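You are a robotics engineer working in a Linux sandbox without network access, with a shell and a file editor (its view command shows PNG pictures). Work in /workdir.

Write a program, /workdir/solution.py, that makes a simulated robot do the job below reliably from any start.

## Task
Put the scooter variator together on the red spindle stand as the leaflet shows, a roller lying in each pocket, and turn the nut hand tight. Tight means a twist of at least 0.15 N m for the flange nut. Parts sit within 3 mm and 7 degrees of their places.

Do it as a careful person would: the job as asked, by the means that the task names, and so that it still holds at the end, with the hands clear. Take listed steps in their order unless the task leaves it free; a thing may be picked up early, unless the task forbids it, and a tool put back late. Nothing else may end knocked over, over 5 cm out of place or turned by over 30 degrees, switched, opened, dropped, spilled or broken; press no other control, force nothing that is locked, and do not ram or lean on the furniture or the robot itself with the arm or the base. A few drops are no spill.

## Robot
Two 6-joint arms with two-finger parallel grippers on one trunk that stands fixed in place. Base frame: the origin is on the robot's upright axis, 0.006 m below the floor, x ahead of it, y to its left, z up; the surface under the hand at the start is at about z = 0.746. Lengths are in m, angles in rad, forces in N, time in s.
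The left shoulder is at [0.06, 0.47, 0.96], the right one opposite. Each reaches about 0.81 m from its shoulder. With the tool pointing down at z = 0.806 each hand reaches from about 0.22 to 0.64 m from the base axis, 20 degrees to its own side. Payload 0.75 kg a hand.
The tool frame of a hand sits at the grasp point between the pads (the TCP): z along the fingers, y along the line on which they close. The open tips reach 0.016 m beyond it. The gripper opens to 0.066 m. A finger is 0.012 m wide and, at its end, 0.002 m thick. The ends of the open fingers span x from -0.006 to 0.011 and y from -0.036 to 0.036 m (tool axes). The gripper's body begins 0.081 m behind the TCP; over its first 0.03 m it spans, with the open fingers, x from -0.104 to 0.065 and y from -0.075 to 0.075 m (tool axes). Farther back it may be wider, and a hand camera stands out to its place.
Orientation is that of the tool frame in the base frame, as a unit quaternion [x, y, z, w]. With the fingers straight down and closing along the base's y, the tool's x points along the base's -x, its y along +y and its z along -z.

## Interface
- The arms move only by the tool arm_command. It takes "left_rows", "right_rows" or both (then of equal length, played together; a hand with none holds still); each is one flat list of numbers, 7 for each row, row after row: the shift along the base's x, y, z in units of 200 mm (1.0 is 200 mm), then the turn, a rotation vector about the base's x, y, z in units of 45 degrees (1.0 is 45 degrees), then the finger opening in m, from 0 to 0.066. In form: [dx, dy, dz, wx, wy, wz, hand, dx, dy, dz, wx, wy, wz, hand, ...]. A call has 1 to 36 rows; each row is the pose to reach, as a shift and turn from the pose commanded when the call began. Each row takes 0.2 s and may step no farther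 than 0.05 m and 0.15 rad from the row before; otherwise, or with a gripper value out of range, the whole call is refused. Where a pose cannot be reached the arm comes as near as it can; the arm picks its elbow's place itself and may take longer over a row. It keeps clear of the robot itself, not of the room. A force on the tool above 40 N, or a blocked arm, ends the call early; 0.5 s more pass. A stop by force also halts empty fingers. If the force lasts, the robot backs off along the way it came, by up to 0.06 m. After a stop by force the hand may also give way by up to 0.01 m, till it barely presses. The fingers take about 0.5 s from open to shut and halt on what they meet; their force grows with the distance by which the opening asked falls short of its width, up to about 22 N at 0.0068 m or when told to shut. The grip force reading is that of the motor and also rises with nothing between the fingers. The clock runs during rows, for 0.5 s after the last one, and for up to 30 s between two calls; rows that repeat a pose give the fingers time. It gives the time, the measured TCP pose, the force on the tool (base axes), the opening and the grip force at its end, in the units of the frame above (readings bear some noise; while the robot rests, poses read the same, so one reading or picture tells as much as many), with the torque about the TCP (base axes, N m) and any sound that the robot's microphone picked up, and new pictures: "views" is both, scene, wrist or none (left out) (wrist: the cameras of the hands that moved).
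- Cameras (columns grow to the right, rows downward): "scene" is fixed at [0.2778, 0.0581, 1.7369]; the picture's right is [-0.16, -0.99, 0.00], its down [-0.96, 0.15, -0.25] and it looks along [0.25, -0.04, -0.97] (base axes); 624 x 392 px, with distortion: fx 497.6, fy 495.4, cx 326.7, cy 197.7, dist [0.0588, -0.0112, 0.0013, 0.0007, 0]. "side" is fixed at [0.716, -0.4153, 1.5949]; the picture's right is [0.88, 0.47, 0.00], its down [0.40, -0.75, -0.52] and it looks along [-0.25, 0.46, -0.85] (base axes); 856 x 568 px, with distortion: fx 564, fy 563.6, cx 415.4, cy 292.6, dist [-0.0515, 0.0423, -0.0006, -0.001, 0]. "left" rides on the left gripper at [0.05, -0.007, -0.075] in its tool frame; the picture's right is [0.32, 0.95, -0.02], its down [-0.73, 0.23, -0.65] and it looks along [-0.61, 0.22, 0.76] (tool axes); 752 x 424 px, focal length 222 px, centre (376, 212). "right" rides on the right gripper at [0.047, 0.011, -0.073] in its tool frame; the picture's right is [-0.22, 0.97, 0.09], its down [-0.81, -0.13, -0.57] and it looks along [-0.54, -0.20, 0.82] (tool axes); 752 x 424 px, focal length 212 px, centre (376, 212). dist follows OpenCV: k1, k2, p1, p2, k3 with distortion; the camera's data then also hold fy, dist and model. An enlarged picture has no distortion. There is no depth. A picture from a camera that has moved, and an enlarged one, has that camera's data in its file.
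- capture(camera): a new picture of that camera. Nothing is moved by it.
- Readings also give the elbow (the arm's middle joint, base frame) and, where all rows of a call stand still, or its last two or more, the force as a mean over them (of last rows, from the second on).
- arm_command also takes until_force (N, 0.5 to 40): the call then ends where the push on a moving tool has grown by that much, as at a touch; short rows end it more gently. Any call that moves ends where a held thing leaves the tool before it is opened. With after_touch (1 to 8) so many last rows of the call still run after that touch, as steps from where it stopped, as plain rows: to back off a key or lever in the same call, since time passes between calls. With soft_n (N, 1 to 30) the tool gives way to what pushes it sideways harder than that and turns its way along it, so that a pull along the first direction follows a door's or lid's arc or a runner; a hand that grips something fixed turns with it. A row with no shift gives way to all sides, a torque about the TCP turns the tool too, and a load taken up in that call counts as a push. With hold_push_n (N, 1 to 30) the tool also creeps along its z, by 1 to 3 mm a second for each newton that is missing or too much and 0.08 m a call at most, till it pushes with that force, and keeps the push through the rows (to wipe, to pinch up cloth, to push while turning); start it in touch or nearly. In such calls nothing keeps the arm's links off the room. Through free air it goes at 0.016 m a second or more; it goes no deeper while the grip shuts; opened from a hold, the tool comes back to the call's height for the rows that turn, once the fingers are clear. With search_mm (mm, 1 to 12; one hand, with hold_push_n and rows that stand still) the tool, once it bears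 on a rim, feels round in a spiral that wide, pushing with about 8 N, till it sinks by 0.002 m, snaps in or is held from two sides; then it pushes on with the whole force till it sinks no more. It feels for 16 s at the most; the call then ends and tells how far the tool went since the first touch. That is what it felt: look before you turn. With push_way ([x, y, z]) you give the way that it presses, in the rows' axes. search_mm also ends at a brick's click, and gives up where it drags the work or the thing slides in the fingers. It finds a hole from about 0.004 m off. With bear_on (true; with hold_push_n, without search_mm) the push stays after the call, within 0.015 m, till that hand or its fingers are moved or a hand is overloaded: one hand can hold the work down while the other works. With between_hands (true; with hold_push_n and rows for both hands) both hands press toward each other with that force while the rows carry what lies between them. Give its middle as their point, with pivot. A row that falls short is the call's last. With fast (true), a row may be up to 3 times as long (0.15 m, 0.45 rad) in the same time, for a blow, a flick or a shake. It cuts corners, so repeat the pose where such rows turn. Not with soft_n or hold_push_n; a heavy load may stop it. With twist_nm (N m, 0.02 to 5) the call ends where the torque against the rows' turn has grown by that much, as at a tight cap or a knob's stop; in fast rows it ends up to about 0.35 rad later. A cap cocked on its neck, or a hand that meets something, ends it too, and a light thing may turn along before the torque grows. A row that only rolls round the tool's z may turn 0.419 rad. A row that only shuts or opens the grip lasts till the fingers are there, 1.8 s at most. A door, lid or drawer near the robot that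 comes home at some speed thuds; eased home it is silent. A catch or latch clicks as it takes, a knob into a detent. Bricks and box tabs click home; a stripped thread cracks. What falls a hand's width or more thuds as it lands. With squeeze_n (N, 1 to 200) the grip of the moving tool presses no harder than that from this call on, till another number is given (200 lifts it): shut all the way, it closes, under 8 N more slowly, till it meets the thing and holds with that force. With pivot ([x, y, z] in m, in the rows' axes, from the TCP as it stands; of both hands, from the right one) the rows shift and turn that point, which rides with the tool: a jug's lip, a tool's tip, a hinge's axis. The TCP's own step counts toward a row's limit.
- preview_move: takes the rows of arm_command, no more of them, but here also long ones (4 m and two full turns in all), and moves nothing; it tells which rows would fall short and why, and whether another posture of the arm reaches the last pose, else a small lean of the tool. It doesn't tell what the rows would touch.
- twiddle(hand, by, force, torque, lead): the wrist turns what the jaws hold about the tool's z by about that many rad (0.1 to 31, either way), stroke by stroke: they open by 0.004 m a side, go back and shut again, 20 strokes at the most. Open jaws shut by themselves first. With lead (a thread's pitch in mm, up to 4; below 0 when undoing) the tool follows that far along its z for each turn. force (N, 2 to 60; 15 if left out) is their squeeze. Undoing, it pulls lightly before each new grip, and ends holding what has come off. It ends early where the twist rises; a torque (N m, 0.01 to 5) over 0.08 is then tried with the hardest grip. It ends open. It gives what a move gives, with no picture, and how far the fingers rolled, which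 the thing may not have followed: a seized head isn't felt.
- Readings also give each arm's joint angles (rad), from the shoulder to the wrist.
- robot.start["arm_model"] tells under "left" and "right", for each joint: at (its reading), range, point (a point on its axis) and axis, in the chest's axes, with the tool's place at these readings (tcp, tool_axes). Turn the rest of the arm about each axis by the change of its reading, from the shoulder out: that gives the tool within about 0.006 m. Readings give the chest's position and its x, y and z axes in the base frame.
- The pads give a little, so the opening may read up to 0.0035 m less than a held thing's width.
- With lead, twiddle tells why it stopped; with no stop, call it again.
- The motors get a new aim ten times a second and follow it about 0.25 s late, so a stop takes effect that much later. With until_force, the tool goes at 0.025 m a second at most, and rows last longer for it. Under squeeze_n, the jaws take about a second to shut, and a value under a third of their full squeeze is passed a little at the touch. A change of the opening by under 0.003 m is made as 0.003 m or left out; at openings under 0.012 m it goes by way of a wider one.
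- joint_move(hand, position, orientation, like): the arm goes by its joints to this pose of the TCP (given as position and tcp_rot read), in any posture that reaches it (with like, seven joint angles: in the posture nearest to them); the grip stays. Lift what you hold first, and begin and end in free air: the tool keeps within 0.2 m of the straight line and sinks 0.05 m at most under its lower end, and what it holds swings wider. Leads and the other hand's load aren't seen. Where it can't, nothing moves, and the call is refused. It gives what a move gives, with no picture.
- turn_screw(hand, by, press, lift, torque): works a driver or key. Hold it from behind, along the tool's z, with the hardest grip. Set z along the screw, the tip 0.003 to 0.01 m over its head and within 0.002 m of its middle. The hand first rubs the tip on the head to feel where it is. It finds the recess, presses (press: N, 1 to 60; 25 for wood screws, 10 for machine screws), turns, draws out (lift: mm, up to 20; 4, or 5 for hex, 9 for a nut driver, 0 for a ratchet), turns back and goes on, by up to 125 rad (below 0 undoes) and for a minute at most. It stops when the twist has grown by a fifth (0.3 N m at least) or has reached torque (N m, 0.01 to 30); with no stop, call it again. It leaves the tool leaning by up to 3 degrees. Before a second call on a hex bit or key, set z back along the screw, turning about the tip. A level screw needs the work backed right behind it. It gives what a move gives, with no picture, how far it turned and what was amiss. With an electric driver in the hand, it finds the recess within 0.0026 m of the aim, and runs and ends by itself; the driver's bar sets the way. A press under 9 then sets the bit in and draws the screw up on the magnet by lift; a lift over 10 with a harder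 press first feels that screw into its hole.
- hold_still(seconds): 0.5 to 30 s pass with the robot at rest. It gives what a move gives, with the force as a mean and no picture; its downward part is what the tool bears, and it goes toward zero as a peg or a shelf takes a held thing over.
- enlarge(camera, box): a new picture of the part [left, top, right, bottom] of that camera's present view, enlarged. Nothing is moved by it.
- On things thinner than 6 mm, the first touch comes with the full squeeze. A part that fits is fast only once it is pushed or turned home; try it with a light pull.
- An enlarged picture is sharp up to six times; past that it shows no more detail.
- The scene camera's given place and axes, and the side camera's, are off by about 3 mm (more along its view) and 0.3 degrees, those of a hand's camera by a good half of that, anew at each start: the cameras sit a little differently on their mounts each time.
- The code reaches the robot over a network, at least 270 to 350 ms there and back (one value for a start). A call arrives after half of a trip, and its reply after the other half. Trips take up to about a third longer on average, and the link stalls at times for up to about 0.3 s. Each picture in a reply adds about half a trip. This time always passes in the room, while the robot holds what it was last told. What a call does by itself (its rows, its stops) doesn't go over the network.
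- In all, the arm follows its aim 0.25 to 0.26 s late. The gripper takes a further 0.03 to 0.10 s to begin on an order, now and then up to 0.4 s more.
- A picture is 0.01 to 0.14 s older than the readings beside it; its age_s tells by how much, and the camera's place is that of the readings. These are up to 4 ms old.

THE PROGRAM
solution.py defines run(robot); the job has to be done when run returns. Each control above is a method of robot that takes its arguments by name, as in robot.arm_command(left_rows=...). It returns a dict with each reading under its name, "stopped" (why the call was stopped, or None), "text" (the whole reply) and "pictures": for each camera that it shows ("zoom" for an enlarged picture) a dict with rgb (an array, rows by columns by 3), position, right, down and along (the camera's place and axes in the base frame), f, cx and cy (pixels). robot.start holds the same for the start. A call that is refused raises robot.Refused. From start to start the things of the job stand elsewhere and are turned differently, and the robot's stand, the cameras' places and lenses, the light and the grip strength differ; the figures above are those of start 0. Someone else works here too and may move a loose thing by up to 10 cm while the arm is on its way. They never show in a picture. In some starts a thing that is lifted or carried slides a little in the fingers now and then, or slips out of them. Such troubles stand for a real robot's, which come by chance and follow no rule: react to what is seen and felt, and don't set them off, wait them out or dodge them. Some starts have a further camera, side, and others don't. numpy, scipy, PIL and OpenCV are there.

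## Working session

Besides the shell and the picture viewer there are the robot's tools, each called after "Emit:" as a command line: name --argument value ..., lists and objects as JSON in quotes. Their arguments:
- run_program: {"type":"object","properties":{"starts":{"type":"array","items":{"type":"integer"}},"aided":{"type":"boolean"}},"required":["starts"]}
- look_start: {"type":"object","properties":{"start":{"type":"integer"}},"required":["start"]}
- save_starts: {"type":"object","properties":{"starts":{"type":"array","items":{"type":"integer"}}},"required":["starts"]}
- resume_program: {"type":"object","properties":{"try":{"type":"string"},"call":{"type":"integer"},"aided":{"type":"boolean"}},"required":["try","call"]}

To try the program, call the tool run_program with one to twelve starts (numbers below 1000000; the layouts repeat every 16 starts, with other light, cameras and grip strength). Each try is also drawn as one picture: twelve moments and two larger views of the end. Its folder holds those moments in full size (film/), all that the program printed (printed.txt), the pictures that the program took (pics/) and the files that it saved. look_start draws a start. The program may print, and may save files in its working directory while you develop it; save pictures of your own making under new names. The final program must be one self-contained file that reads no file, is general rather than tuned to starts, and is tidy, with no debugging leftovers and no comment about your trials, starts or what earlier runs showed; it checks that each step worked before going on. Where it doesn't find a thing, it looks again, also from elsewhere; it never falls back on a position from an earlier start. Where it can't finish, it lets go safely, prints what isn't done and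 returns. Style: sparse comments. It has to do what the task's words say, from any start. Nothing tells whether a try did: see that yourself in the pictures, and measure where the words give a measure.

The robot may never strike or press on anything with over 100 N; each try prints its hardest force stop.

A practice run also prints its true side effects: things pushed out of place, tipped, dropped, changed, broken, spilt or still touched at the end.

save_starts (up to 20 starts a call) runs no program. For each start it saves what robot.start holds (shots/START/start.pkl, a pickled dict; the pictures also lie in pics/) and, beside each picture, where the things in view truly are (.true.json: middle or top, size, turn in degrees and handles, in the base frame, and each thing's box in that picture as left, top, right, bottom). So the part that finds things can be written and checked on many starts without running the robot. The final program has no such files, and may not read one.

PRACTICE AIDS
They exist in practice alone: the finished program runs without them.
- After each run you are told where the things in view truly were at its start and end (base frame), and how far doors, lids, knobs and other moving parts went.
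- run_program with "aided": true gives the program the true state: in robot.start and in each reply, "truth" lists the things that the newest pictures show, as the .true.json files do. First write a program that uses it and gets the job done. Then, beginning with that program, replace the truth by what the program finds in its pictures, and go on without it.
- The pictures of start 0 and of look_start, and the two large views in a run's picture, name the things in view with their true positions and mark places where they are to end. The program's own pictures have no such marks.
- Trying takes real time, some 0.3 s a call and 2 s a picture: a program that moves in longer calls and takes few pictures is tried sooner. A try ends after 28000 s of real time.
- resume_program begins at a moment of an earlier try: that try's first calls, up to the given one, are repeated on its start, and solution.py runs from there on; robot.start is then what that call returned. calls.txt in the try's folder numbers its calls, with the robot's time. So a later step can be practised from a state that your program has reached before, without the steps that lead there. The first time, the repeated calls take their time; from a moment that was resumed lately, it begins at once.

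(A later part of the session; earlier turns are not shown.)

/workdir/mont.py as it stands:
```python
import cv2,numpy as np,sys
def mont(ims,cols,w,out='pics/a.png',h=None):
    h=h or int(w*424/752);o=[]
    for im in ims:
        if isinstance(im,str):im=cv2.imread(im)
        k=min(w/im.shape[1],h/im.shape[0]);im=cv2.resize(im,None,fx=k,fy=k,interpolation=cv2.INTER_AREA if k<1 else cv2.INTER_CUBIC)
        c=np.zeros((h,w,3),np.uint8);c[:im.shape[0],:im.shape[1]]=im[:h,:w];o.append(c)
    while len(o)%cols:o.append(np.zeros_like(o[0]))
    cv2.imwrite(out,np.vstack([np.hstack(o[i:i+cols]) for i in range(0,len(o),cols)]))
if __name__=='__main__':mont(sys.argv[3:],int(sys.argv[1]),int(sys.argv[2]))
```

Emit:
run_program --starts '[216,217,218,222,223,224,225,227,229,231,236,237]'

```text
start 216: the program ran to its end; ended at 1468 s after 778 calls; force stops 0; side effects: none; picture: runs/044_start216/film.png
truly, at the start (base frame, m): spindle stand middle [0.501, 0.046, 0.782], turned 2.0 degrees; drive boss middle [0.482, 0.164, 0.762], turned -121.0 degrees; sliding sheave middle [0.443, 0.29, 0.768], turned 100.0 degrees; blue roller middle [0.432, -0.111, 0.754], turned -106.0 degrees; blue roller middle [0.43, -0.157, 0.754], turned 105.0 degrees; blue roller middle [0.481, -0.114, 0.754], turned 73.0 degrees; blue roller middle [0.442, -0.188, 0.754], turned 73.0 degrees; blue roller middle [0.512, -0.126, 0.755], turned 86.0 degrees; blue roller middle [0.52, -0.169, 0.754], turned 88.0 degrees; ramp plate middle [0.611, 0.345, 0.752], turned -97.0 degrees; slide piece middle [0.472, -0.263, 0.753], turned -143.0 degrees; slide piece middle [0.421, -0.24, 0.753], turned -164.0 degrees; slide piece middle [0.525, -0.23, 0.753], turned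 19.0 degrees; spacer middle [0.549, 0.244, 0.749], turned -123.0 degrees; flange nut middle [0.547, 0.204, 0.75], turned -80.0 degrees; roller board middle [0.46, -0.189, 0.741], turned -94.0 degrees
truly, at the end (base frame, m): spindle stand middle [0.501, 0.043, 0.782], turned 10.0 degrees; drive boss middle [0.501, 0.043, 0.778], turned -136.0 degrees; sliding sheave middle [0.501, 0.043, 0.784], turned 92.0 degrees; blue roller middle [0.523, 0.056, 0.782], turned -148.0 degrees; blue roller middle [0.5, 0.068, 0.782], turned 92.0 degrees; blue roller middle [0.48, 0.029, 0.782], turned 32.0 degrees; blue roller middle [0.502, 0.017, 0.782], turned 92.0 degrees; blue roller middle [0.523, 0.031, 0.782], turned 152.0 degrees; blue roller middle [0.479, 0.054, 0.782], turned -28.0 degrees; ramp plate middle [0.502, 0.042, 0.8], turned -149.0 degrees; slide piece middle [0.541, 0.044, 0.794], turned 2.0 degrees; slide piece middle [0.482, 0.008, 0.794], turned -118.0 degrees; slide piece middle [0.48, 0.077, 0.794], turned 122.0 degrees; spacer middle [0.501, 0.043, 0.812], turned -158.0 degrees; flange nut middle [0.501, 0.043, 0.822], turned 18.0 degrees; yellow cloth middle [0.418, -0.497, 0.758], its own corners [[0.511, -0.555, 0.743], [0.488, -0.478, 0.737], [0.468, -0.398, 0.736], [0.341, -0.573, 0.736]], 24% lying open
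The variator is together, its nut is tight and the stand is back in its place.

start 217: the program ran to its end; ended at 1559 s after 816 calls; force stops 0; side effects: none; picture: runs/044_start217/film.png
truly, at the start (base frame, m): spindle stand middle [0.539, 0.053, 0.797], turned 157.0 degrees; drive boss middle [0.655, 0.166, 0.776], turned 28.0 degrees; sliding sheave middle [0.515, 0.377, 0.782], turned -107.0 degrees; blue roller middle [0.463, -0.063, 0.768], turned -104.0 degrees; blue roller middle [0.449, -0.119, 0.768], turned -104.0 degrees; blue roller middle [0.506, -0.088, 0.768], turned 78.0 degrees; blue roller middle [0.496, -0.131, 0.768], turned -104.0 degrees; blue roller middle [0.557, -0.086, 0.768], turned -104.0 degrees; blue roller middle [0.543, -0.143, 0.768], turned -104.0 degrees; ramp plate middle [0.674, 0.326, 0.766], turned -143.0 degrees; slide piece middle [0.562, -0.241, 0.767], turned -19.0 degrees; slide piece middle [0.479, -0.198, 0.767], turned -77.0 degrees; slide piece middle [0.522, -0.266, 0.757], turned -36.0 degrees; spacer middle [0.478, 0.247, 0.763], turned -22.0 degrees; flange nut middle [0.529, 0.193, 0.764], turned 161.0 degrees; roller board middle [0.493, -0.141, 0.755], turned -104.0 degrees
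truly, at the end (base frame, m): spindle stand middle [0.541, 0.054, 0.797], turned 166.0 degrees; drive boss middle [0.541, 0.054, 0.792], turned -8.0 degrees; sliding sheave middle [0.541, 0.054, 0.798], turned -144.0 degrees; blue roller middle [0.539, 0.079, 0.796], turned -84.0 degrees; blue roller middle [0.562, 0.068, 0.796], turned -144.0 degrees; blue roller middle [0.543, 0.028, 0.796], turned 96.0 degrees; blue roller middle [0.521, 0.038, 0.796], turned -144.0 degrees; blue roller middle [0.518, 0.064, 0.796], turned -24.0 degrees; blue roller middle [0.564, 0.043, 0.796], turned -24.0 degrees; ramp plate middle [0.542, 0.053, 0.814], turned -145.0 degrees; slide piece middle [0.581, 0.057, 0.809], turned 6.0 degrees; slide piece middle [0.525, 0.017, 0.809], turned -114.0 degrees; slide piece middle [0.519, 0.085, 0.809], turned 125.0 degrees; spacer middle [0.541, 0.054, 0.826], turned -51.0 degrees; flange nut middle [0.541, 0.054, 0.837], turned -54.0 degrees; yellow cloth middle [0.433, -0.453, 0.773], its own corners [[0.52, -0.519, 0.757], [0.504, -0.439, 0.751], [0.49, -0.359, 0.75], [0.35, -0.523, 0.751]], 24% lying open
The variator is together, its nut is tight and the stand is back in its place.

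start 218: the program ran to its end; ended at 1531 s after 768 calls; force stops 0; side effects: none; picture: runs/044_start218/film.png
truly, at the start (base frame, m): spindle stand middle [0.539, 0.017, 0.786], turned -84.0 degrees; drive boss middle [0.569, 0.146, 0.766], turned 126.0 degrees; sliding sheave middle [0.446, 0.359, 0.764], turned -123.0 degrees; blue roller middle [0.461, -0.154, 0.759], turned -93.0 degrees; blue roller middle [0.442, -0.188, 0.759], turned -83.0 degrees; blue roller middle [0.491, -0.132, 0.759], turned -83.0 degrees; blue roller middle [0.495, -0.179, 0.759], turned -90.0 degrees; blue roller middle [0.549, -0.135, 0.759], turned -104.0 degrees; blue roller middle [0.531, -0.209, 0.759], turned -87.0 degrees; ramp plate middle [0.653, 0.341, 0.753], turned 136.0 degrees; slide piece middle [0.555, -0.3, 0.758], turned -35.0 degrees; slide piece middle [0.431, -0.281, 0.758], turned -144.0 degrees; slide piece middle [0.439, -0.227, 0.758], turned 92.0 degrees; spacer middle [0.583, 0.224, 0.753], turned 132.0 degrees; flange nut middle [0.641, 0.174, 0.755], turned 74.0 degrees; sheave board middle [0.532, 0.24, 0.745], turned -70.0 degrees
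truly, at the end (base frame, m): spindle stand middle [0.54, 0.018, 0.786], turned -70.0 degrees; drive boss middle [0.54, 0.018, 0.782], turned 114.0 degrees; sliding sheave middle [0.54, 0.018, 0.788], turned -132.0 degrees; blue roller middle [0.532, 0.042, 0.785], turned -72.0 degrees; blue roller middle [0.523, 0.0, 0.785], turned -132.0 degrees; blue roller middle [0.557, 0.036, 0.785], turned -132.0 degrees; blue roller middle [0.548, -0.005, 0.785], turned -72.0 degrees; blue roller middle [0.564, 0.013, 0.786], turned 168.0 degrees; blue roller middle [0.516, 0.024, 0.786], turned 168.0 degrees; ramp plate middle [0.54, 0.018, 0.803], turned 107.0 degrees; slide piece middle [0.512, 0.044, 0.798], turned 138.0 degrees; slide piece middle [0.532, -0.02, 0.798], turned -102.0 degrees; slide piece middle [0.577, 0.03, 0.798], turned 18.0 degrees; spacer middle [0.54, 0.018, 0.815], turned 99.0 degrees; flange nut middle [0.54, 0.018, 0.825], turned -26.0 degrees; roller board middle [0.507, -0.205, 0.746], turned -95.0 degrees
The variator is together, its nut is tight and the stand is back in its place.

start 222: the program ran to its end; ended at 1649 s after 787 calls; force stops 0; side effects: none; picture: runs/044_start222/film.png
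truly, at the start (base frame, m): spindle stand middle [0.493, 0.07, 0.784], turned 158.0 degrees; drive boss middle [0.692, 0.318, 0.754], turned 87.0 degrees; sliding sheave middle [0.447, 0.404, 0.764], turned 25.0 degrees; blue roller middle [0.431, -0.093, 0.756], turned -97.0 degrees; blue roller middle [0.424, -0.152, 0.756], turned -97.0 degrees; blue roller middle [0.48, -0.099, 0.756], turned -97.0 degrees; blue roller middle [0.473, -0.158, 0.756], turned -97.0 degrees; blue roller middle [0.529, -0.105, 0.756], turned -97.0 degrees; blue roller middle [0.522, -0.164, 0.756], turned -97.0 degrees; ramp plate middle [0.584, 0.304, 0.755], turned 95.0 degrees; slide piece middle [0.463, -0.28, 0.742], turned 47.0 degrees; slide piece middle [0.577, -0.241, 0.745], turned 102.0 degrees; slide piece middle [0.384, -0.116, 0.755], turned -147.0 degrees; spacer middle [0.582, 0.374, 0.752], turned 156.0 degrees; flange nut middle [0.625, 0.371, 0.753], turned -83.0 degrees; roller board middle [0.472, -0.168, 0.743], turned -97.0 degrees
truly, at the end (base frame, m): spindle stand middle [0.493, 0.068, 0.784], turned 155.0 degrees; drive boss middle [0.493, 0.068, 0.779], turned 35.0 degrees; sliding sheave middle [0.493, 0.068, 0.785], turned -26.0 degrees; blue roller middle [0.513, 0.082, 0.783], turned -146.0 degrees; blue roller middle [0.491, 0.093, 0.783], turned -86.0 degrees; blue roller middle [0.494, 0.044, 0.783], turned -86.0 degrees; blue roller middle [0.472, 0.054, 0.783], turned -146.0 degrees; blue roller middle [0.47, 0.079, 0.783], turned -26.0 degrees; blue roller middle [0.514, 0.057, 0.783], turned -26.0 degrees; ramp plate middle [0.492, 0.068, 0.801], turned 92.0 degrees; slide piece middle [0.531, 0.07, 0.795], turned 3.0 degrees; slide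 piece middle [0.472, 0.1, 0.795], turned 123.0 degrees; slide piece middle [0.475, 0.033, 0.795], turned -117.0 degrees; spacer middle [0.493, 0.069, 0.813], turned 108.0 degrees; flange nut middle [0.493, 0.068, 0.823], turned 139.0 degrees; yellow cloth middle [0.39, -0.454, 0.761], its own corners [[0.477, -0.519, 0.746], [0.462, -0.442, 0.74], [0.442, -0.357, 0.738], [0.306, -0.523, 0.738]], 25% lying open
The variator is together, its nut is tight and the stand is back in its place.

start 223: the program ran to its end; ended at 1758 s after 867 calls; force stops 0; side effects: none; picture: runs/044_start223/film.png
truly, at the start (base frame, m): spindle stand middle [0.532, 0.127, 0.782], turned -56.0 degrees; drive boss middle [0.403, 0.271, 0.752], turned -103.0 degrees; sliding sheave middle [0.397, 0.412, 0.768], turned -91.0 degrees; blue roller middle [0.458, -0.059, 0.754], turned -75.0 degrees; blue roller middle [0.473, -0.115, 0.754], turned -75.0 degrees; blue roller middle [0.505, -0.046, 0.754], turned -75.0 degrees; blue roller middle [0.52, -0.103, 0.754], turned -75.0 degrees; blue roller middle [0.553, -0.033, 0.754], turned -75.0 degrees; blue roller middle [0.568, -0.09, 0.754], turned 105.0 degrees; ramp plate middle [0.536, 0.422, 0.753], turned -153.0 degrees; slide piece middle [0.668, -0.156, 0.744], turned 35.0 degrees; slide piece middle [0.58, -0.131, 0.753], turned -75.0 degrees; slide piece middle [0.479, -0.151, 0.753], turned -13.0 degrees; spacer middle [0.547, 0.3, 0.749], turned -164.0 degrees; flange nut middle [0.64, 0.35, 0.75], turned 37.0 degrees; roller board middle [0.523, -0.112, 0.741], turned -75.0 degrees
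truly, at the end (base frame, m): spindle stand middle [0.533, 0.128, 0.782], turned -50.0 degrees; drive boss middle [0.533, 0.128, 0.777], turned -133.0 degrees; sliding sheave middle [0.533, 0.128, 0.783], turned -144.0 degrees; blue roller middle [0.53, 0.153, 0.781], turned -84.0 degrees; blue roller middle [0.513, 0.113, 0.781], turned -144.0 degrees; blue roller middle [0.553, 0.143, 0.781], turned -144.0 degrees; blue roller middle [0.536, 0.103, 0.781], turned -84.0 degrees; blue roller middle [0.511, 0.138, 0.781], turned -24.0 degrees; blue roller middle [0.556, 0.118, 0.781], turned 156.0 degrees; ramp plate middle [0.533, 0.128, 0.798], turned -145.0 degrees; slide piece middle [0.571, 0.132, 0.793], turned 5.0 degrees; slide piece middle [0.517, 0.092, 0.793], turned -114.0 degrees; slide piece middle [0.51, 0.16, 0.793], turned 126.0 degrees; spacer middle [0.533, 0.128, 0.811], turned 162.0 degrees; flange nut middle [0.533, 0.128, 0.821], turned -74.0 degrees; yellow cloth middle [0.509, -0.405, 0.758], its own corners [[0.607, -0.452, 0.743], [0.575, -0.377, 0.737], [0.546, -0.301, 0.736], [0.44, -0.489, 0.736]], 24% lying open
The variator is together, its nut is tight and the stand is back in its place.

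start 224: the program ran to its end; ended at 1604 s after 838 calls; force stops 0; side effects: none; picture: runs/044_start224/film.png
truly, at the start (base frame, m): spindle stand middle [0.554, -0.003, 0.791], turned 8.0 degrees; drive boss middle [0.444, 0.138, 0.773], turned -46.0 degrees; sliding sheave middle [0.422, 0.268, 0.776], turned 57.0 degrees; blue roller middle [0.458, -0.163, 0.764], turned 92.0 degrees; blue roller middle [0.472, -0.254, 0.764], turned -107.0 degrees; blue roller middle [0.516, -0.163, 0.764], turned -102.0 degrees; blue roller middle [0.524, -0.216, 0.764], turned 99.0 degrees; blue roller middle [0.585, -0.164, 0.764], turned 91.0 degrees; blue roller middle [0.578, -0.218, 0.764], turned 70.0 degrees; ramp plate middle [0.658, 0.276, 0.76], turned 92.0 degrees; slide piece middle [0.576, -0.279, 0.763], turned 116.0 degrees; slide piece middle [0.435, -0.24, 0.763], turned -12.0 degrees; slide piece middle [0.504, -0.299, 0.763], turned 100.0 degrees; spacer middle [0.65, 0.152, 0.76], turned 145.0 degrees; flange nut middle [0.508, 0.1, 0.761], turned 154.0 degrees; sheave board middle [0.547, 0.188, 0.751], turned -90.0 degrees
truly, at the end (base frame, m): spindle stand middle [0.553, -0.001, 0.791], turned -7.0 degrees; drive boss middle [0.553, -0.001, 0.787], turned -94.0 degrees; sliding sheave middle [0.553, -0.001, 0.793], turned -6.0 degrees; blue roller middle [0.566, 0.019, 0.791], turned 54.0 degrees; blue roller middle [0.577, -0.003, 0.791], turned 174.0 degrees; blue roller middle [0.538, -0.021, 0.791], turned -126.0 degrees; blue roller middle [0.528, 0.001, 0.791], turned -6.0 degrees; blue roller middle [0.542, 0.021, 0.791], turned 114.0 degrees; blue roller middle [0.563, -0.023, 0.791], turned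 114.0 degrees; ramp plate middle [0.553, -0.001, 0.808], turned -6.0 degrees; slide piece middle [0.521, 0.021, 0.803], turned 144.0 degrees; slide piece middle [0.587, 0.014, 0.803], turned 24.0 degrees; slide piece middle [0.549, -0.038, 0.803], turned -96.0 degrees; spacer middle [0.553, -0.001, 0.82], turned 92.0 degrees; flange nut middle [0.553, -0.001, 0.83], turned 122.0 degrees; yellow cloth middle [0.435, -0.547, 0.769], its own corners [[0.524, -0.609, 0.753], [0.505, -0.53, 0.748], [0.488, -0.45, 0.746], [0.354, -0.62, 0.747]], 24% lying open
The variator is together, its nut is tight and the stand is back in its place.

start 225: the program ran to its end; ended at 1450 s after 765 calls; force stops 0; side effects: none; picture: runs/044_start225/film.png
truly, at the start (base frame, m): spindle stand middle [0.502, 0.022, 0.781], turned -9.0 degrees; drive boss middle [0.585, 0.181, 0.762], turned -77.0 degrees; sliding sheave middle [0.41, 0.323, 0.763], turned 12.0 degrees; blue roller middle [0.421, -0.147, 0.754], turned -96.0 degrees; blue roller middle [0.412, -0.201, 0.754], turned -91.0 degrees; blue roller middle [0.495, -0.189, 0.754], turned -114.0 degrees; blue roller middle [0.468, -0.214, 0.754], turned -110.0 degrees; blue roller middle [0.536, -0.183, 0.754], turned -101.0 degrees; blue roller middle [0.5, -0.233, 0.754], turned 91.0 degrees; ramp plate middle [0.577, 0.303, 0.752], turned 129.0 degrees; slide piece middle [0.446, -0.318, 0.753], turned -35.0 degrees; slide piece middle [0.514, -0.331, 0.753], turned 10.0 degrees; slide piece middle [0.522, -0.15, 0.753], turned 126.0 degrees; spacer middle [0.429, 0.226, 0.749], turned -5.0 degrees; flange nut middle [0.494, 0.211, 0.75], turned -77.0 degrees; roller board middle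 [0.471, -0.247, 0.741], turned -101.0 degrees
truly, at the end (base frame, m): spindle stand middle [0.502, 0.02, 0.781], turned -4.0 degrees; drive boss middle [0.502, 0.02, 0.776], turned -120.0 degrees; sliding sheave middle [0.502, 0.02, 0.782], turned -34.0 degrees; blue roller middle [0.504, 0.045, 0.78], turned -94.0 degrees; blue roller middle [0.5, -0.004, 0.78], turned -94.0 degrees; blue roller middle [0.524, 0.031, 0.78], turned -154.0 degrees; blue roller middle [0.48, 0.01, 0.78], turned -154.0 degrees; blue roller middle [0.482, 0.034, 0.78], turned -34.0 degrees; blue roller middle [0.522, 0.007, 0.78], turned 146.0 degrees; ramp plate middle [0.502, 0.02, 0.797], turned 85.0 degrees; slide piece middle [0.486, 0.055, 0.792], turned 115.0 degrees; slide piece middle [0.54, 0.017, 0.792], turned -4.0 degrees; slide piece middle [0.48, -0.011, 0.792], turned -124.0 degrees; spacer middle [0.502, 0.02, 0.809], turned -31.0 degrees; flange nut middle [0.502, 0.02, 0.819], turned -16.0 degrees; yellow cloth middle [0.377, -0.519, 0.758], its own corners [[0.464, -0.585, 0.743], [0.448, -0.506, 0.737], [0.435, -0.425, 0.736], [0.293, -0.588, 0.736]], 24% lying open
The variator is together, its nut is tight and the stand is back in its place.

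start 227: the program ran to its end; ended at 2068 s after 1064 calls; force stops 0; side effects: none; picture: runs/044_start227/film.png
truly, at the start (base frame, m): spindle stand middle [0.513, 0.083, 0.779], turned -177.0 degrees; drive boss middle [0.634, 0.226, 0.759], turned -8.0 degrees; sliding sheave middle [0.458, 0.371, 0.765], turned 40.0 degrees; blue roller middle [0.496, -0.104, 0.751], turned 70.0 degrees; blue roller middle [0.463, -0.136, 0.751], turned 86.0 degrees; blue roller middle [0.528, -0.095, 0.751], turned -105.0 degrees; blue roller middle [0.531, -0.174, 0.751], turned -91.0 degrees; blue roller middle [0.591, -0.138, 0.751], turned 85.0 degrees; blue roller middle [0.564, -0.157, 0.751], turned -126.0 degrees; ramp plate middle [0.645, 0.375, 0.749], turned -150.0 degrees; slide piece middle [0.558, -0.279, 0.75], turned 162.0 degrees; slide piece middle [0.454, -0.188, 0.75], turned -12.0 degrees; slide piece middle [0.455, -0.069, 0.75], turned -57.0 degrees; spacer middle [0.449, 0.271, 0.747], turned -14.0 degrees; flange nut middle [0.537, 0.237, 0.748], turned -7.0 degrees; sheave board middle [0.539, 0.294, 0.738], turned -102.0 degrees
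truly, at the end (base frame, m): spindle stand middle [0.516, 0.083, 0.779], turned -168.0 degrees; drive boss middle [0.516, 0.083, 0.774], turned -55.0 degrees; sliding sheave middle [0.516, 0.083, 0.78], turned -42.0 degrees; blue roller middle [0.511, 0.059, 0.778], turned 78.0 degrees; blue roller middle [0.521, 0.107, 0.778], turned 78.0 degrees; blue roller middle [0.539, 0.09, 0.778], turned -162.0 degrees; blue roller middle [0.493, 0.075, 0.778], turned -162.0 degrees; blue roller middle [0.534, 0.067, 0.778], turned -42.0 degrees; blue roller middle [0.498, 0.099, 0.778], turned -42.0 degrees; ramp plate middle [0.516, 0.083, 0.795], turned -163.0 degrees; slide piece middle [0.49, 0.055, 0.79], turned -132.0 degrees; slide piece middle [0.504, 0.119, 0.79], turned 108.0 degrees; slide piece middle [0.553, 0.075, 0.79], turned -12.0 degrees; spacer middle [0.516, 0.083, 0.807], turned -45.0 degrees; flange nut middle [0.516, 0.083, 0.817], turned 130.0 degrees; yellow cloth middle [0.471, -0.48, 0.756], its own corners [[0.565, -0.535, 0.741], [0.54, -0.458, 0.735], [0.517, -0.379, 0.734], [0.396, -0.558, 0.734]], 24% lying open
The variator is together, its nut is tight and the stand is back in its place.

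start 229: the program ran to its end; ended at 1470 s after 749 calls; force stops 0; side effects: none; picture: runs/044_start229/film.png
truly, at the start (base frame, m): spindle stand middle [0.543, 0.04, 0.79], turned 179.0 degrees; drive boss middle [0.599, 0.202, 0.771], turned -170.0 degrees; sliding sheave middle [0.467, 0.365, 0.77], turned 178.0 degrees; blue roller middle [0.449, -0.11, 0.762], turned -136.0 degrees; blue roller middle [0.434, -0.182, 0.763], turned -114.0 degrees; blue roller middle [0.482, -0.154, 0.762], turned 55.0 degrees; blue roller middle [0.467, -0.199, 0.762], turned 73.0 degrees; blue roller middle [0.537, -0.167, 0.762], turned 71.0 degrees; blue roller middle [0.532, -0.253, 0.762], turned 74.0 degrees; ramp plate middle [0.683, 0.316, 0.762], turned -146.0 degrees; slide piece middle [0.448, -0.242, 0.762], turned 88.0 degrees; slide piece middle [0.573, -0.197, 0.762], turned -127.0 degrees; slide piece middle [0.553, -0.284, 0.762], turned 50.0 degrees; spacer middle [0.618, 0.157, 0.759], turned 138.0 degrees; flange nut middle [0.548, 0.217, 0.76], turned 144.0 degrees; orange t-shirt middle [0.607, 0.591, 0.788], its own corners (two of the hem, then the upper outer ends) [[0.701, 0.588, 0.747], [0.595, 0.574, 0.746], [0.702, 0.71, 0.756], [0.668, 0.524, 0.745]], the middle of its top edge [0.501, 0.635, 0.749], 12% lying open
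truly, at the end (base frame, m): spindle stand middle [0.544, 0.039, 0.79], turned -174.0 degrees; drive boss middle [0.544, 0.039, 0.786], turned 152.0 degrees; sliding sheave middle [0.544, 0.039, 0.791], turned 166.0 degrees; blue roller middle [0.537, 0.062, 0.789], turned -74.0 degrees; blue roller middle [0.552, 0.016, 0.789], turned -74.0 degrees; blue roller middle [0.561, 0.057, 0.789], turned 46.0 degrees; blue roller middle [0.527, 0.022, 0.789], turned 46.0 degrees; blue roller middle [0.568, 0.034, 0.789], turned -14.0 degrees; blue roller middle [0.521, 0.045, 0.789], turned 166.0 degrees; ramp plate middle [0.544, 0.039, 0.807], turned 165.0 degrees; slide piece middle [0.554, 0.076, 0.801], turned 76.0 degrees; slide piece middle [0.507, 0.029, 0.801], turned -164.0 degrees; slide piece middle [0.572, 0.012, 0.801], turned -44.0 degrees; spacer middle [0.544, 0.039, 0.819], turned 108.0 degrees; flange nut middle [0.544, 0.039, 0.828], turned 118.0 degrees; yellow cloth middle [0.411, -0.495, 0.767], its own corners [[0.497, -0.561, 0.752], [0.482, -0.482, 0.746], [0.469, -0.401, 0.745], [0.327, -0.563, 0.745]], 24% lying open
The variator is together, its nut is tight and the stand is back in its place.

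start 231: the program ran to its end; ended at 1470 s after 783 calls; force stops 0; side effects: none; picture: runs/044_start231/film.png
truly, at the start (base frame, m): spindle stand middle [0.492, 0.101, 0.787], turned 122.0 degrees; drive boss middle [0.507, 0.369, 0.767], turned 63.0 degrees; sliding sheave middle [0.367, 0.389, 0.767], turned 58.0 degrees; blue roller middle [0.474, -0.046, 0.759], turned 94.0 degrees; blue roller middle [0.467, -0.102, 0.759], turned 79.0 degrees; blue roller middle [0.495, -0.078, 0.759], turned 86.0 degrees; blue roller middle [0.513, -0.119, 0.759], turned 94.0 degrees; blue roller middle [0.556, -0.04, 0.759], turned 102.0 degrees; blue roller middle [0.554, -0.095, 0.759], turned 102.0 degrees; ramp plate middle [0.626, 0.407, 0.757], turned -87.0 degrees; slide piece middle [0.517, -0.21, 0.758], turned 113.0 degrees; slide piece middle [0.491, -0.164, 0.758], turned 99.0 degrees; slide piece middle [0.468, -0.237, 0.748], turned -167.0 degrees; spacer middle [0.557, 0.325, 0.755], turned 57.0 degrees; flange nut middle [0.492, 0.287, 0.756], turned 151.0 degrees; roller board middle [0.514, -0.128, 0.747], turned -86.0 degrees
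truly, at the end (base frame, m): spindle stand middle [0.498, 0.104, 0.787], turned 135.0 degrees; drive boss middle [0.498, 0.104, 0.782], turned 16.0 degrees; sliding sheave middle [0.498, 0.104, 0.788], turned 29.0 degrees; blue roller middle [0.497, 0.128, 0.786], turned 90.0 degrees; blue roller middle [0.497, 0.079, 0.786], turned 90.0 degrees; blue roller middle [0.519, 0.116, 0.786], turned 29.0 degrees; blue roller middle [0.476, 0.091, 0.786], turned 29.0 degrees; blue roller middle [0.519, 0.091, 0.786], turned 149.0 degrees; blue roller middle [0.476, 0.116, 0.786], turned 149.0 degrees; ramp plate middle [0.498, 0.104, 0.803], turned -92.0 degrees; slide piece middle [0.459, 0.104, 0.798], turned 179.0 degrees; slide piece middle [0.517, 0.136, 0.798], turned 58.0 degrees; slide piece middle [0.516, 0.07, 0.798], turned -60.0 degrees; spacer middle [0.498, 0.104, 0.815], turned 12.0 degrees; flange nut middle [0.498, 0.104, 0.825], turned 46.0 degrees; yellow cloth middle [0.481, -0.43, 0.764], its own corners [[0.578, -0.479, 0.748], [0.548, -0.404, 0.743], [0.521, -0.327, 0.741], [0.41, -0.512, 0.742]], 24% lying open
The variator is together, its nut is tight and the stand is back in its place.

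start 236: the program ran to its end; ended at 1468 s after 719 calls; force stops 0; side effects: none; picture: runs/044_start236/film.png
truly, at the start (base frame, m): spindle stand middle [0.504, 0.0, 0.777], turned -83.0 degrees; drive boss middle [0.427, 0.17, 0.758], turned -68.0 degrees; sliding sheave middle [0.498, 0.282, 0.763], turned -36.0 degrees; blue roller middle [0.448, -0.161, 0.75], turned 74.0 degrees; blue roller middle [0.459, -0.237, 0.75], turned 69.0 degrees; blue roller middle [0.499, -0.209, 0.75], turned 71.0 degrees; blue roller middle [0.508, -0.251, 0.75], turned 87.0 degrees; blue roller middle [0.562, -0.211, 0.75], turned 84.0 degrees; blue roller middle [0.547, -0.259, 0.75], turned -97.0 degrees; ramp plate middle [0.667, 0.283, 0.748], turned -87.0 degrees; slide piece middle [0.461, -0.326, 0.749], turned -42.0 degrees; slide piece middle [0.422, -0.331, 0.749], turned -111.0 degrees; slide piece middle [0.587, -0.242, 0.749], turned -179.0 degrees; spacer middle [0.454, 0.218, 0.745], turned -68.0 degrees; flange nut middle [0.55, 0.134, 0.746], turned 90.0 degrees; roller board middle [0.493, -0.263, 0.738], turned -97.0 degrees
truly, at the end (base frame, m): spindle stand middle [0.507, -0.001, 0.777], turned -74.0 degrees; drive boss middle [0.507, -0.001, 0.773], turned -84.0 degrees; sliding sheave middle [0.507, -0.001, 0.779], turned -90.0 degrees; blue roller middle [0.507, 0.024, 0.777], turned 90.0 degrees; blue roller middle [0.507, -0.025, 0.777], turned 90.0 degrees; blue roller middle [0.528, 0.011, 0.777], turned 30.0 degrees; blue roller middle [0.486, -0.013, 0.777], turned 30.0 degrees; blue roller middle [0.486, 0.011, 0.777], turned 150.0 degrees; blue roller middle [0.528, -0.013, 0.777], turned 150.0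 degrees; ramp plate middle [0.507, -0.001, 0.794], turned -91.0 degrees; slide piece middle [0.527, 0.032, 0.789], turned 60.0 degrees; slide piece middle [0.526, -0.034, 0.789], turned -60.0 degrees; slide piece middle [0.468, 0.0, 0.789], turned 179.0 degrees; spacer middle [0.507, -0.001, 0.806], turned -97.0 degrees; flange nut middle [0.507, -0.001, 0.816], turned 81.0 degrees; yellow cloth middle [0.419, -0.539, 0.755], its own corners [[0.507, -0.602, 0.739], [0.489, -0.523, 0.733], [0.474, -0.443, 0.732], [0.337, -0.61, 0.733]], 24% lying open
The variator is together, its nut is tight and the stand is back in its place.

start 237: the program ran to its end; ended at 1743 s after 874 calls; force stops 0; side effects: none; picture: runs/044_start237/film.png
truly, at the start (base frame, m): spindle stand middle [0.489, -0.088, 0.783], turned -55.0 degrees; drive boss middle [0.56, 0.122, 0.762], turned 76.0 degrees; sliding sheave middle [0.412, 0.183, 0.768], turned -153.0 degrees; blue roller middle [0.433, -0.246, 0.754], turned 88.0 degrees; blue roller middle [0.439, -0.294, 0.754], turned 94.0 degrees; blue roller middle [0.469, -0.242, 0.754], turned 111.0 degrees; blue roller middle [0.472, -0.297, 0.754], turned 92.0 degrees; blue roller middle [0.524, -0.234, 0.754], turned 82.0 degrees; blue roller middle [0.531, -0.284, 0.754], turned -90.0 degrees; ramp plate middle [0.561, 0.239, 0.753], turned -150.0 degrees; slide piece middle [0.507, -0.323, 0.753], turned -21.0 degrees; slide piece middle [0.407, -0.381, 0.753], turned 117.0 degrees; slide piece middle [0.408, -0.296, 0.753], turned -5.0 degrees; spacer middle [0.415, 0.052, 0.749], turned 118.0 degrees; flange nut middle [0.609, 0.081, 0.751], turned -44.0 degrees; sheave board middle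 [0.503, 0.153, 0.74], turned -81.0 degrees
truly, at the end (base frame, m): spindle stand middle [0.491, -0.087, 0.783], turned -55.0 degrees; drive boss middle [0.491, -0.087, 0.778], turned 39.0 degrees; sliding sheave middle [0.491, -0.087, 0.784], turned -167.0 degrees; blue roller middle [0.499, -0.063, 0.782], turned 73.0 degrees; blue roller middle [0.467, -0.092, 0.782], turned 13.0 degrees; blue roller middle [0.484, -0.111, 0.782], turned 73.0 degrees; blue roller middle [0.474, -0.069, 0.782], turned 133.0 degrees; blue roller middle [0.515, -0.081, 0.782], turned 13.0 degrees; blue roller middle [0.508, -0.105, 0.782], turned -47.0 degrees; ramp plate middle [0.491, -0.088, 0.8], turned -168.0 degrees; slide piece middle [0.528, -0.099, 0.794], turned -18.0 degrees; slide piece middle [0.462, -0.113, 0.794], turned -137.0 degrees; slide piece middle [0.482, -0.048, 0.794], turned 103.0 degrees; spacer middle [0.491, -0.087, 0.812], turned 106.0 degrees; flange nut middle [0.491, -0.087, 0.822], turned -61.0 degrees; roller board middle [0.493, -0.301, 0.741], turned -86.0 degrees
The variator is together, its nut is tight and the stand is back in its place.
```

```bash
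cd /workdir; cmp solution.py /tmp/solution_44.py && echo same; for d in runs/044_*; do echo -n "${d##*start}: "; grep joint_move $d/calls.txt | awk '{printf "%s ",$1}'; echo; done; echo; for d in runs/039_*; do echo -n "${d##*start}: "; grep joint_move $d/calls.txt | awk '{printf "%s ",$1}'; echo; done; grep -h twists runs/039_*/trace.txt | cut -c1-110; cat picof.py; head -3 runs/044_start227/calls.txt
```

```text
same
216: 1 3 336 747 777 
217: 1 3 766 815 
218: 1 3 736 767 
222: 1 3 738 786 
223: 1 3 201 834 866 
224: 1 3 757 837 
225: 1 3 735 764 
227: 1 3 392 417 563 684 714 1016 1063 
229: 1 3 153 718 748 
231: 1 3 348 732 757 782 
236: 1 3 466 689 718 
237: 1 3 825 873 

192: 1 3 180 927 1020 
208: 1 3 253 628 658 902 994 
209: 1 3 81 808 837 
210: 1 3 797 838 
211: 1 3 191 799 847 
212: 1 3 762 790 
213: 1 3 689 720 
214: 1 3 826 876 
215: 1 3 581 853 899 
219: 1 3 215 731 758 
220: 1 3 672 701 
221: 1 3 465 780 828 
924 twists [0.15, 0.15, 0.2, 0.23, 0.27, 0.34, 0.35] 0.0173 0.0171
899 twists [0.19, 0.19, 0.25, 0.29, 0.28, 0.34] 0.0174 0.0171
805 twists [0.14, 0.2, 0.2, 0.27, 0.28, 0.32, 0.29, 0.22, 0.34] 0.0184 0.0173
794 twists [0.14, 0.17, 0.19, 0.22, 0.32, 0.3, 0.39] 0.0177 0.0174
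796 twists [0.18, 0.2, 0.25, 0.29, 0.31, 0.36] 0.0174 0.0172
759 twists [0.12, 0.18, 0.22, 0.27, 0.33, 0.32] 0.017 0.0167
686 twists [0.14, 0.16, 0.19, 0.22, 0.29, 0.27, 0.33, 0.29, 0.33] 0.0187 0.0175
823 twists [0.19, 0.29, 0.24, 0.33, 0.33] 0.0168 0.0166
850 twists [0.15, 0.15, 0.25, 0.22, 0.32, 0.3, 0.39] 0.0174 0.0173
728 twists [0.19, 0.17, 0.27, 0.27, 0.31, 0.26, 0.2] 0.018 0.0169
669 twists [0.17, 0.3, 0.29, 0.31] 0.0174 0.0174
777 twists [0.24, 0.3, 0.34, 0.42] 0.0183 0.0177
import sys,glob
# picof.py run_start call... -> picture files of these enlarge calls
d='runs/'+sys.argv[1].replace('_','_start')
calls=[l.split() for l in open(d+'/calls.txt')]
z=sorted(glob.glob(d+'/pics/*_zoom.png'),key=lambda f:int(f.split('/')[-1].split('_')[0]))
e=[int(c[0]) for c in calls if c[-1]=='enlarge']
m=dict(zip(e[::-1],z[::-1]))
print(*[m[int(c)] for c in sys.argv[2:] if int(c) in m])
1 1.0 s joint_move
2 5.0 s arm_command
3 6.1 s joint_move
```

View /workdir/runs/044_start227/film.png

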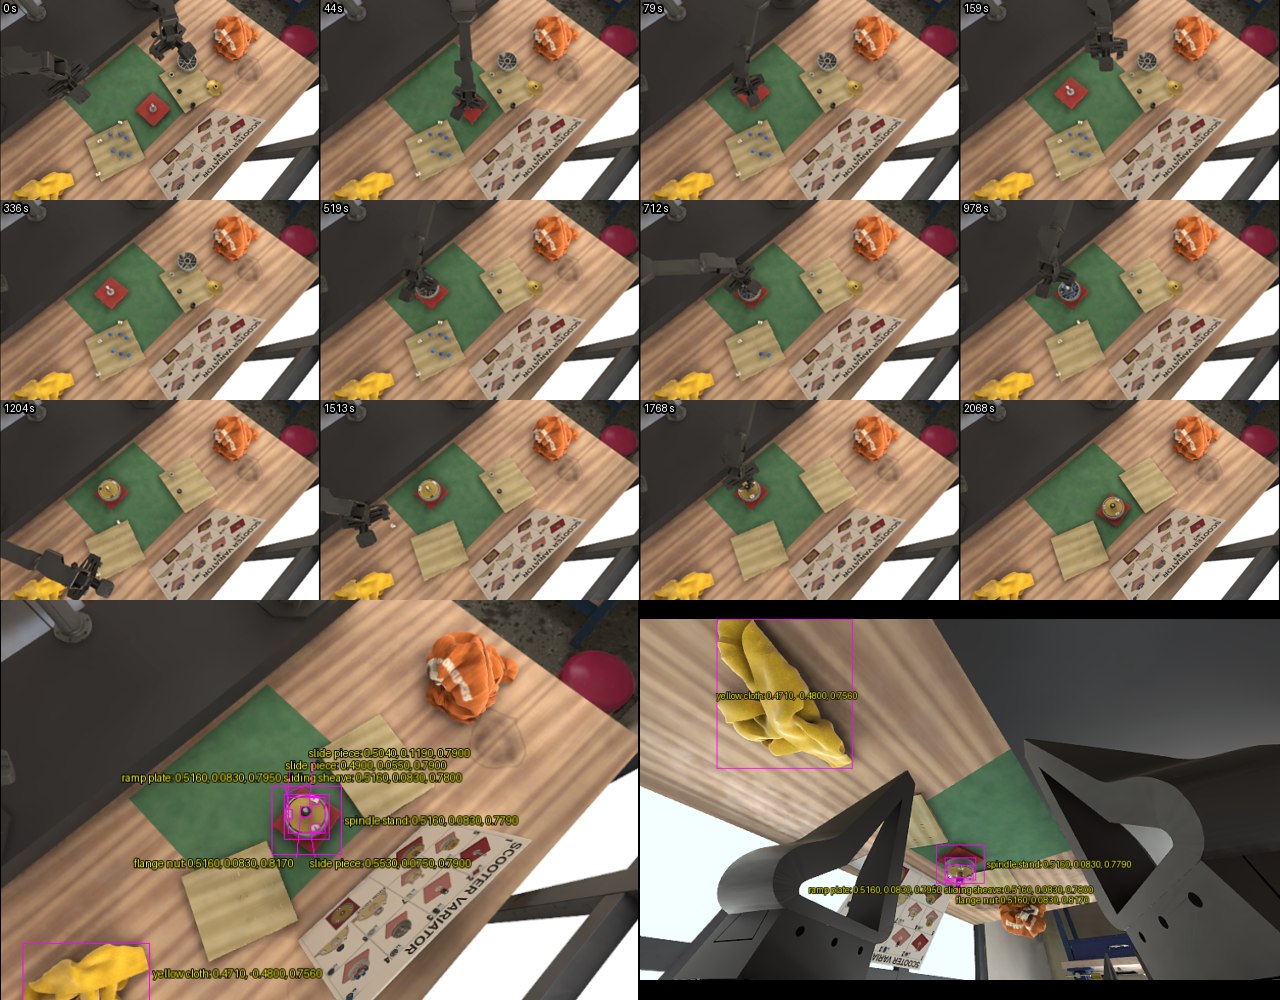

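```bash
cd /workdir && files=""; for p in 216:336 223:201 227:392 227:417 227:563 227:684 227:714 229:153 231:348 231:732 236:466; do s=${p%:*}; c=${p#*:}; e=$(awk -v c=$c '$1<c && $4=="enlarge"{l=$1}END{print l}' runs/044_start$s/calls.txt); echo -n "$s $c last picture $e: "; awk -v a=$e -v b=$c '$1>=a-1 && $1<=b{if(t)printf "%s%.1f ",substr($4,1,1),$2-t;t=$2}' runs/044_start$s/calls.txt; echo; files="$files $(python3 picof.py 044_$s $e)"; done; python3 mont.py 4 320 $files
```

```text
216 336 last picture 331: e0.3 a6.2 a2.6 a1.5 a2.0 j1.2 
223 201 last picture 196: e0.3 a4.0 a2.0 a2.1 a1.8 j1.0 
227 392 last picture 387: e0.3 a3.5 a2.8 a1.4 a2.0 j1.1 
227 417 last picture 403: e0.3 a3.3 a1.6 a1.4 a1.3 a1.2 a1.3 a1.2 a1.2 a1.2 a1.8 a2.3 a2.0 a2.0 j1.1 
227 563 last picture 560: e0.3 a1.5 a2.0 j1.0 
227 684 last picture 667: e0.3 a2.2 a8.1 a1.2 a3.1 a1.6 a1.4 a1.4 a1.4 a1.4 a1.4 a1.5 a1.4 a1.4 a1.2 a2.2 a1.8 j1.0 
227 714 last picture 697: e0.3 a2.5 a8.1 a1.2 a3.0 a1.6 a1.5 a1.4 a1.4 a1.4 a1.6 a1.4 a1.5 a1.4 a1.2 a2.2 a2.0 j1.1 
229 153 last picture 149: e0.4 a1.5 a2.1 a1.3 j1.1 
231 348 last picture 344: e0.4 a1.6 a2.1 a1.7 j1.1 
231 732 last picture 716: e0.3 a1.8 a1.1 a1.0 a1.5 a1.1 a7.7 a1.2 a1.3 a1.3 a1.2 a1.5 a1.2 a1.3 a1.4 a2.1 j1.1 
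236 466 last picture 462: e0.3 a1.5 a2.1 a1.4 j1.1 
```

View /workdir/pics/a.png

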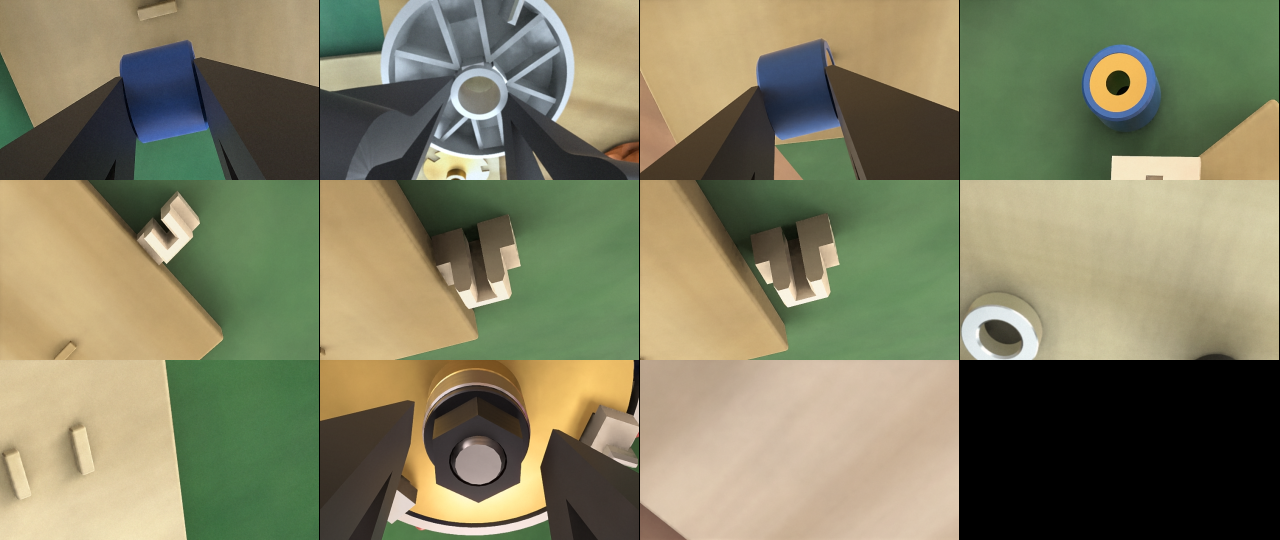

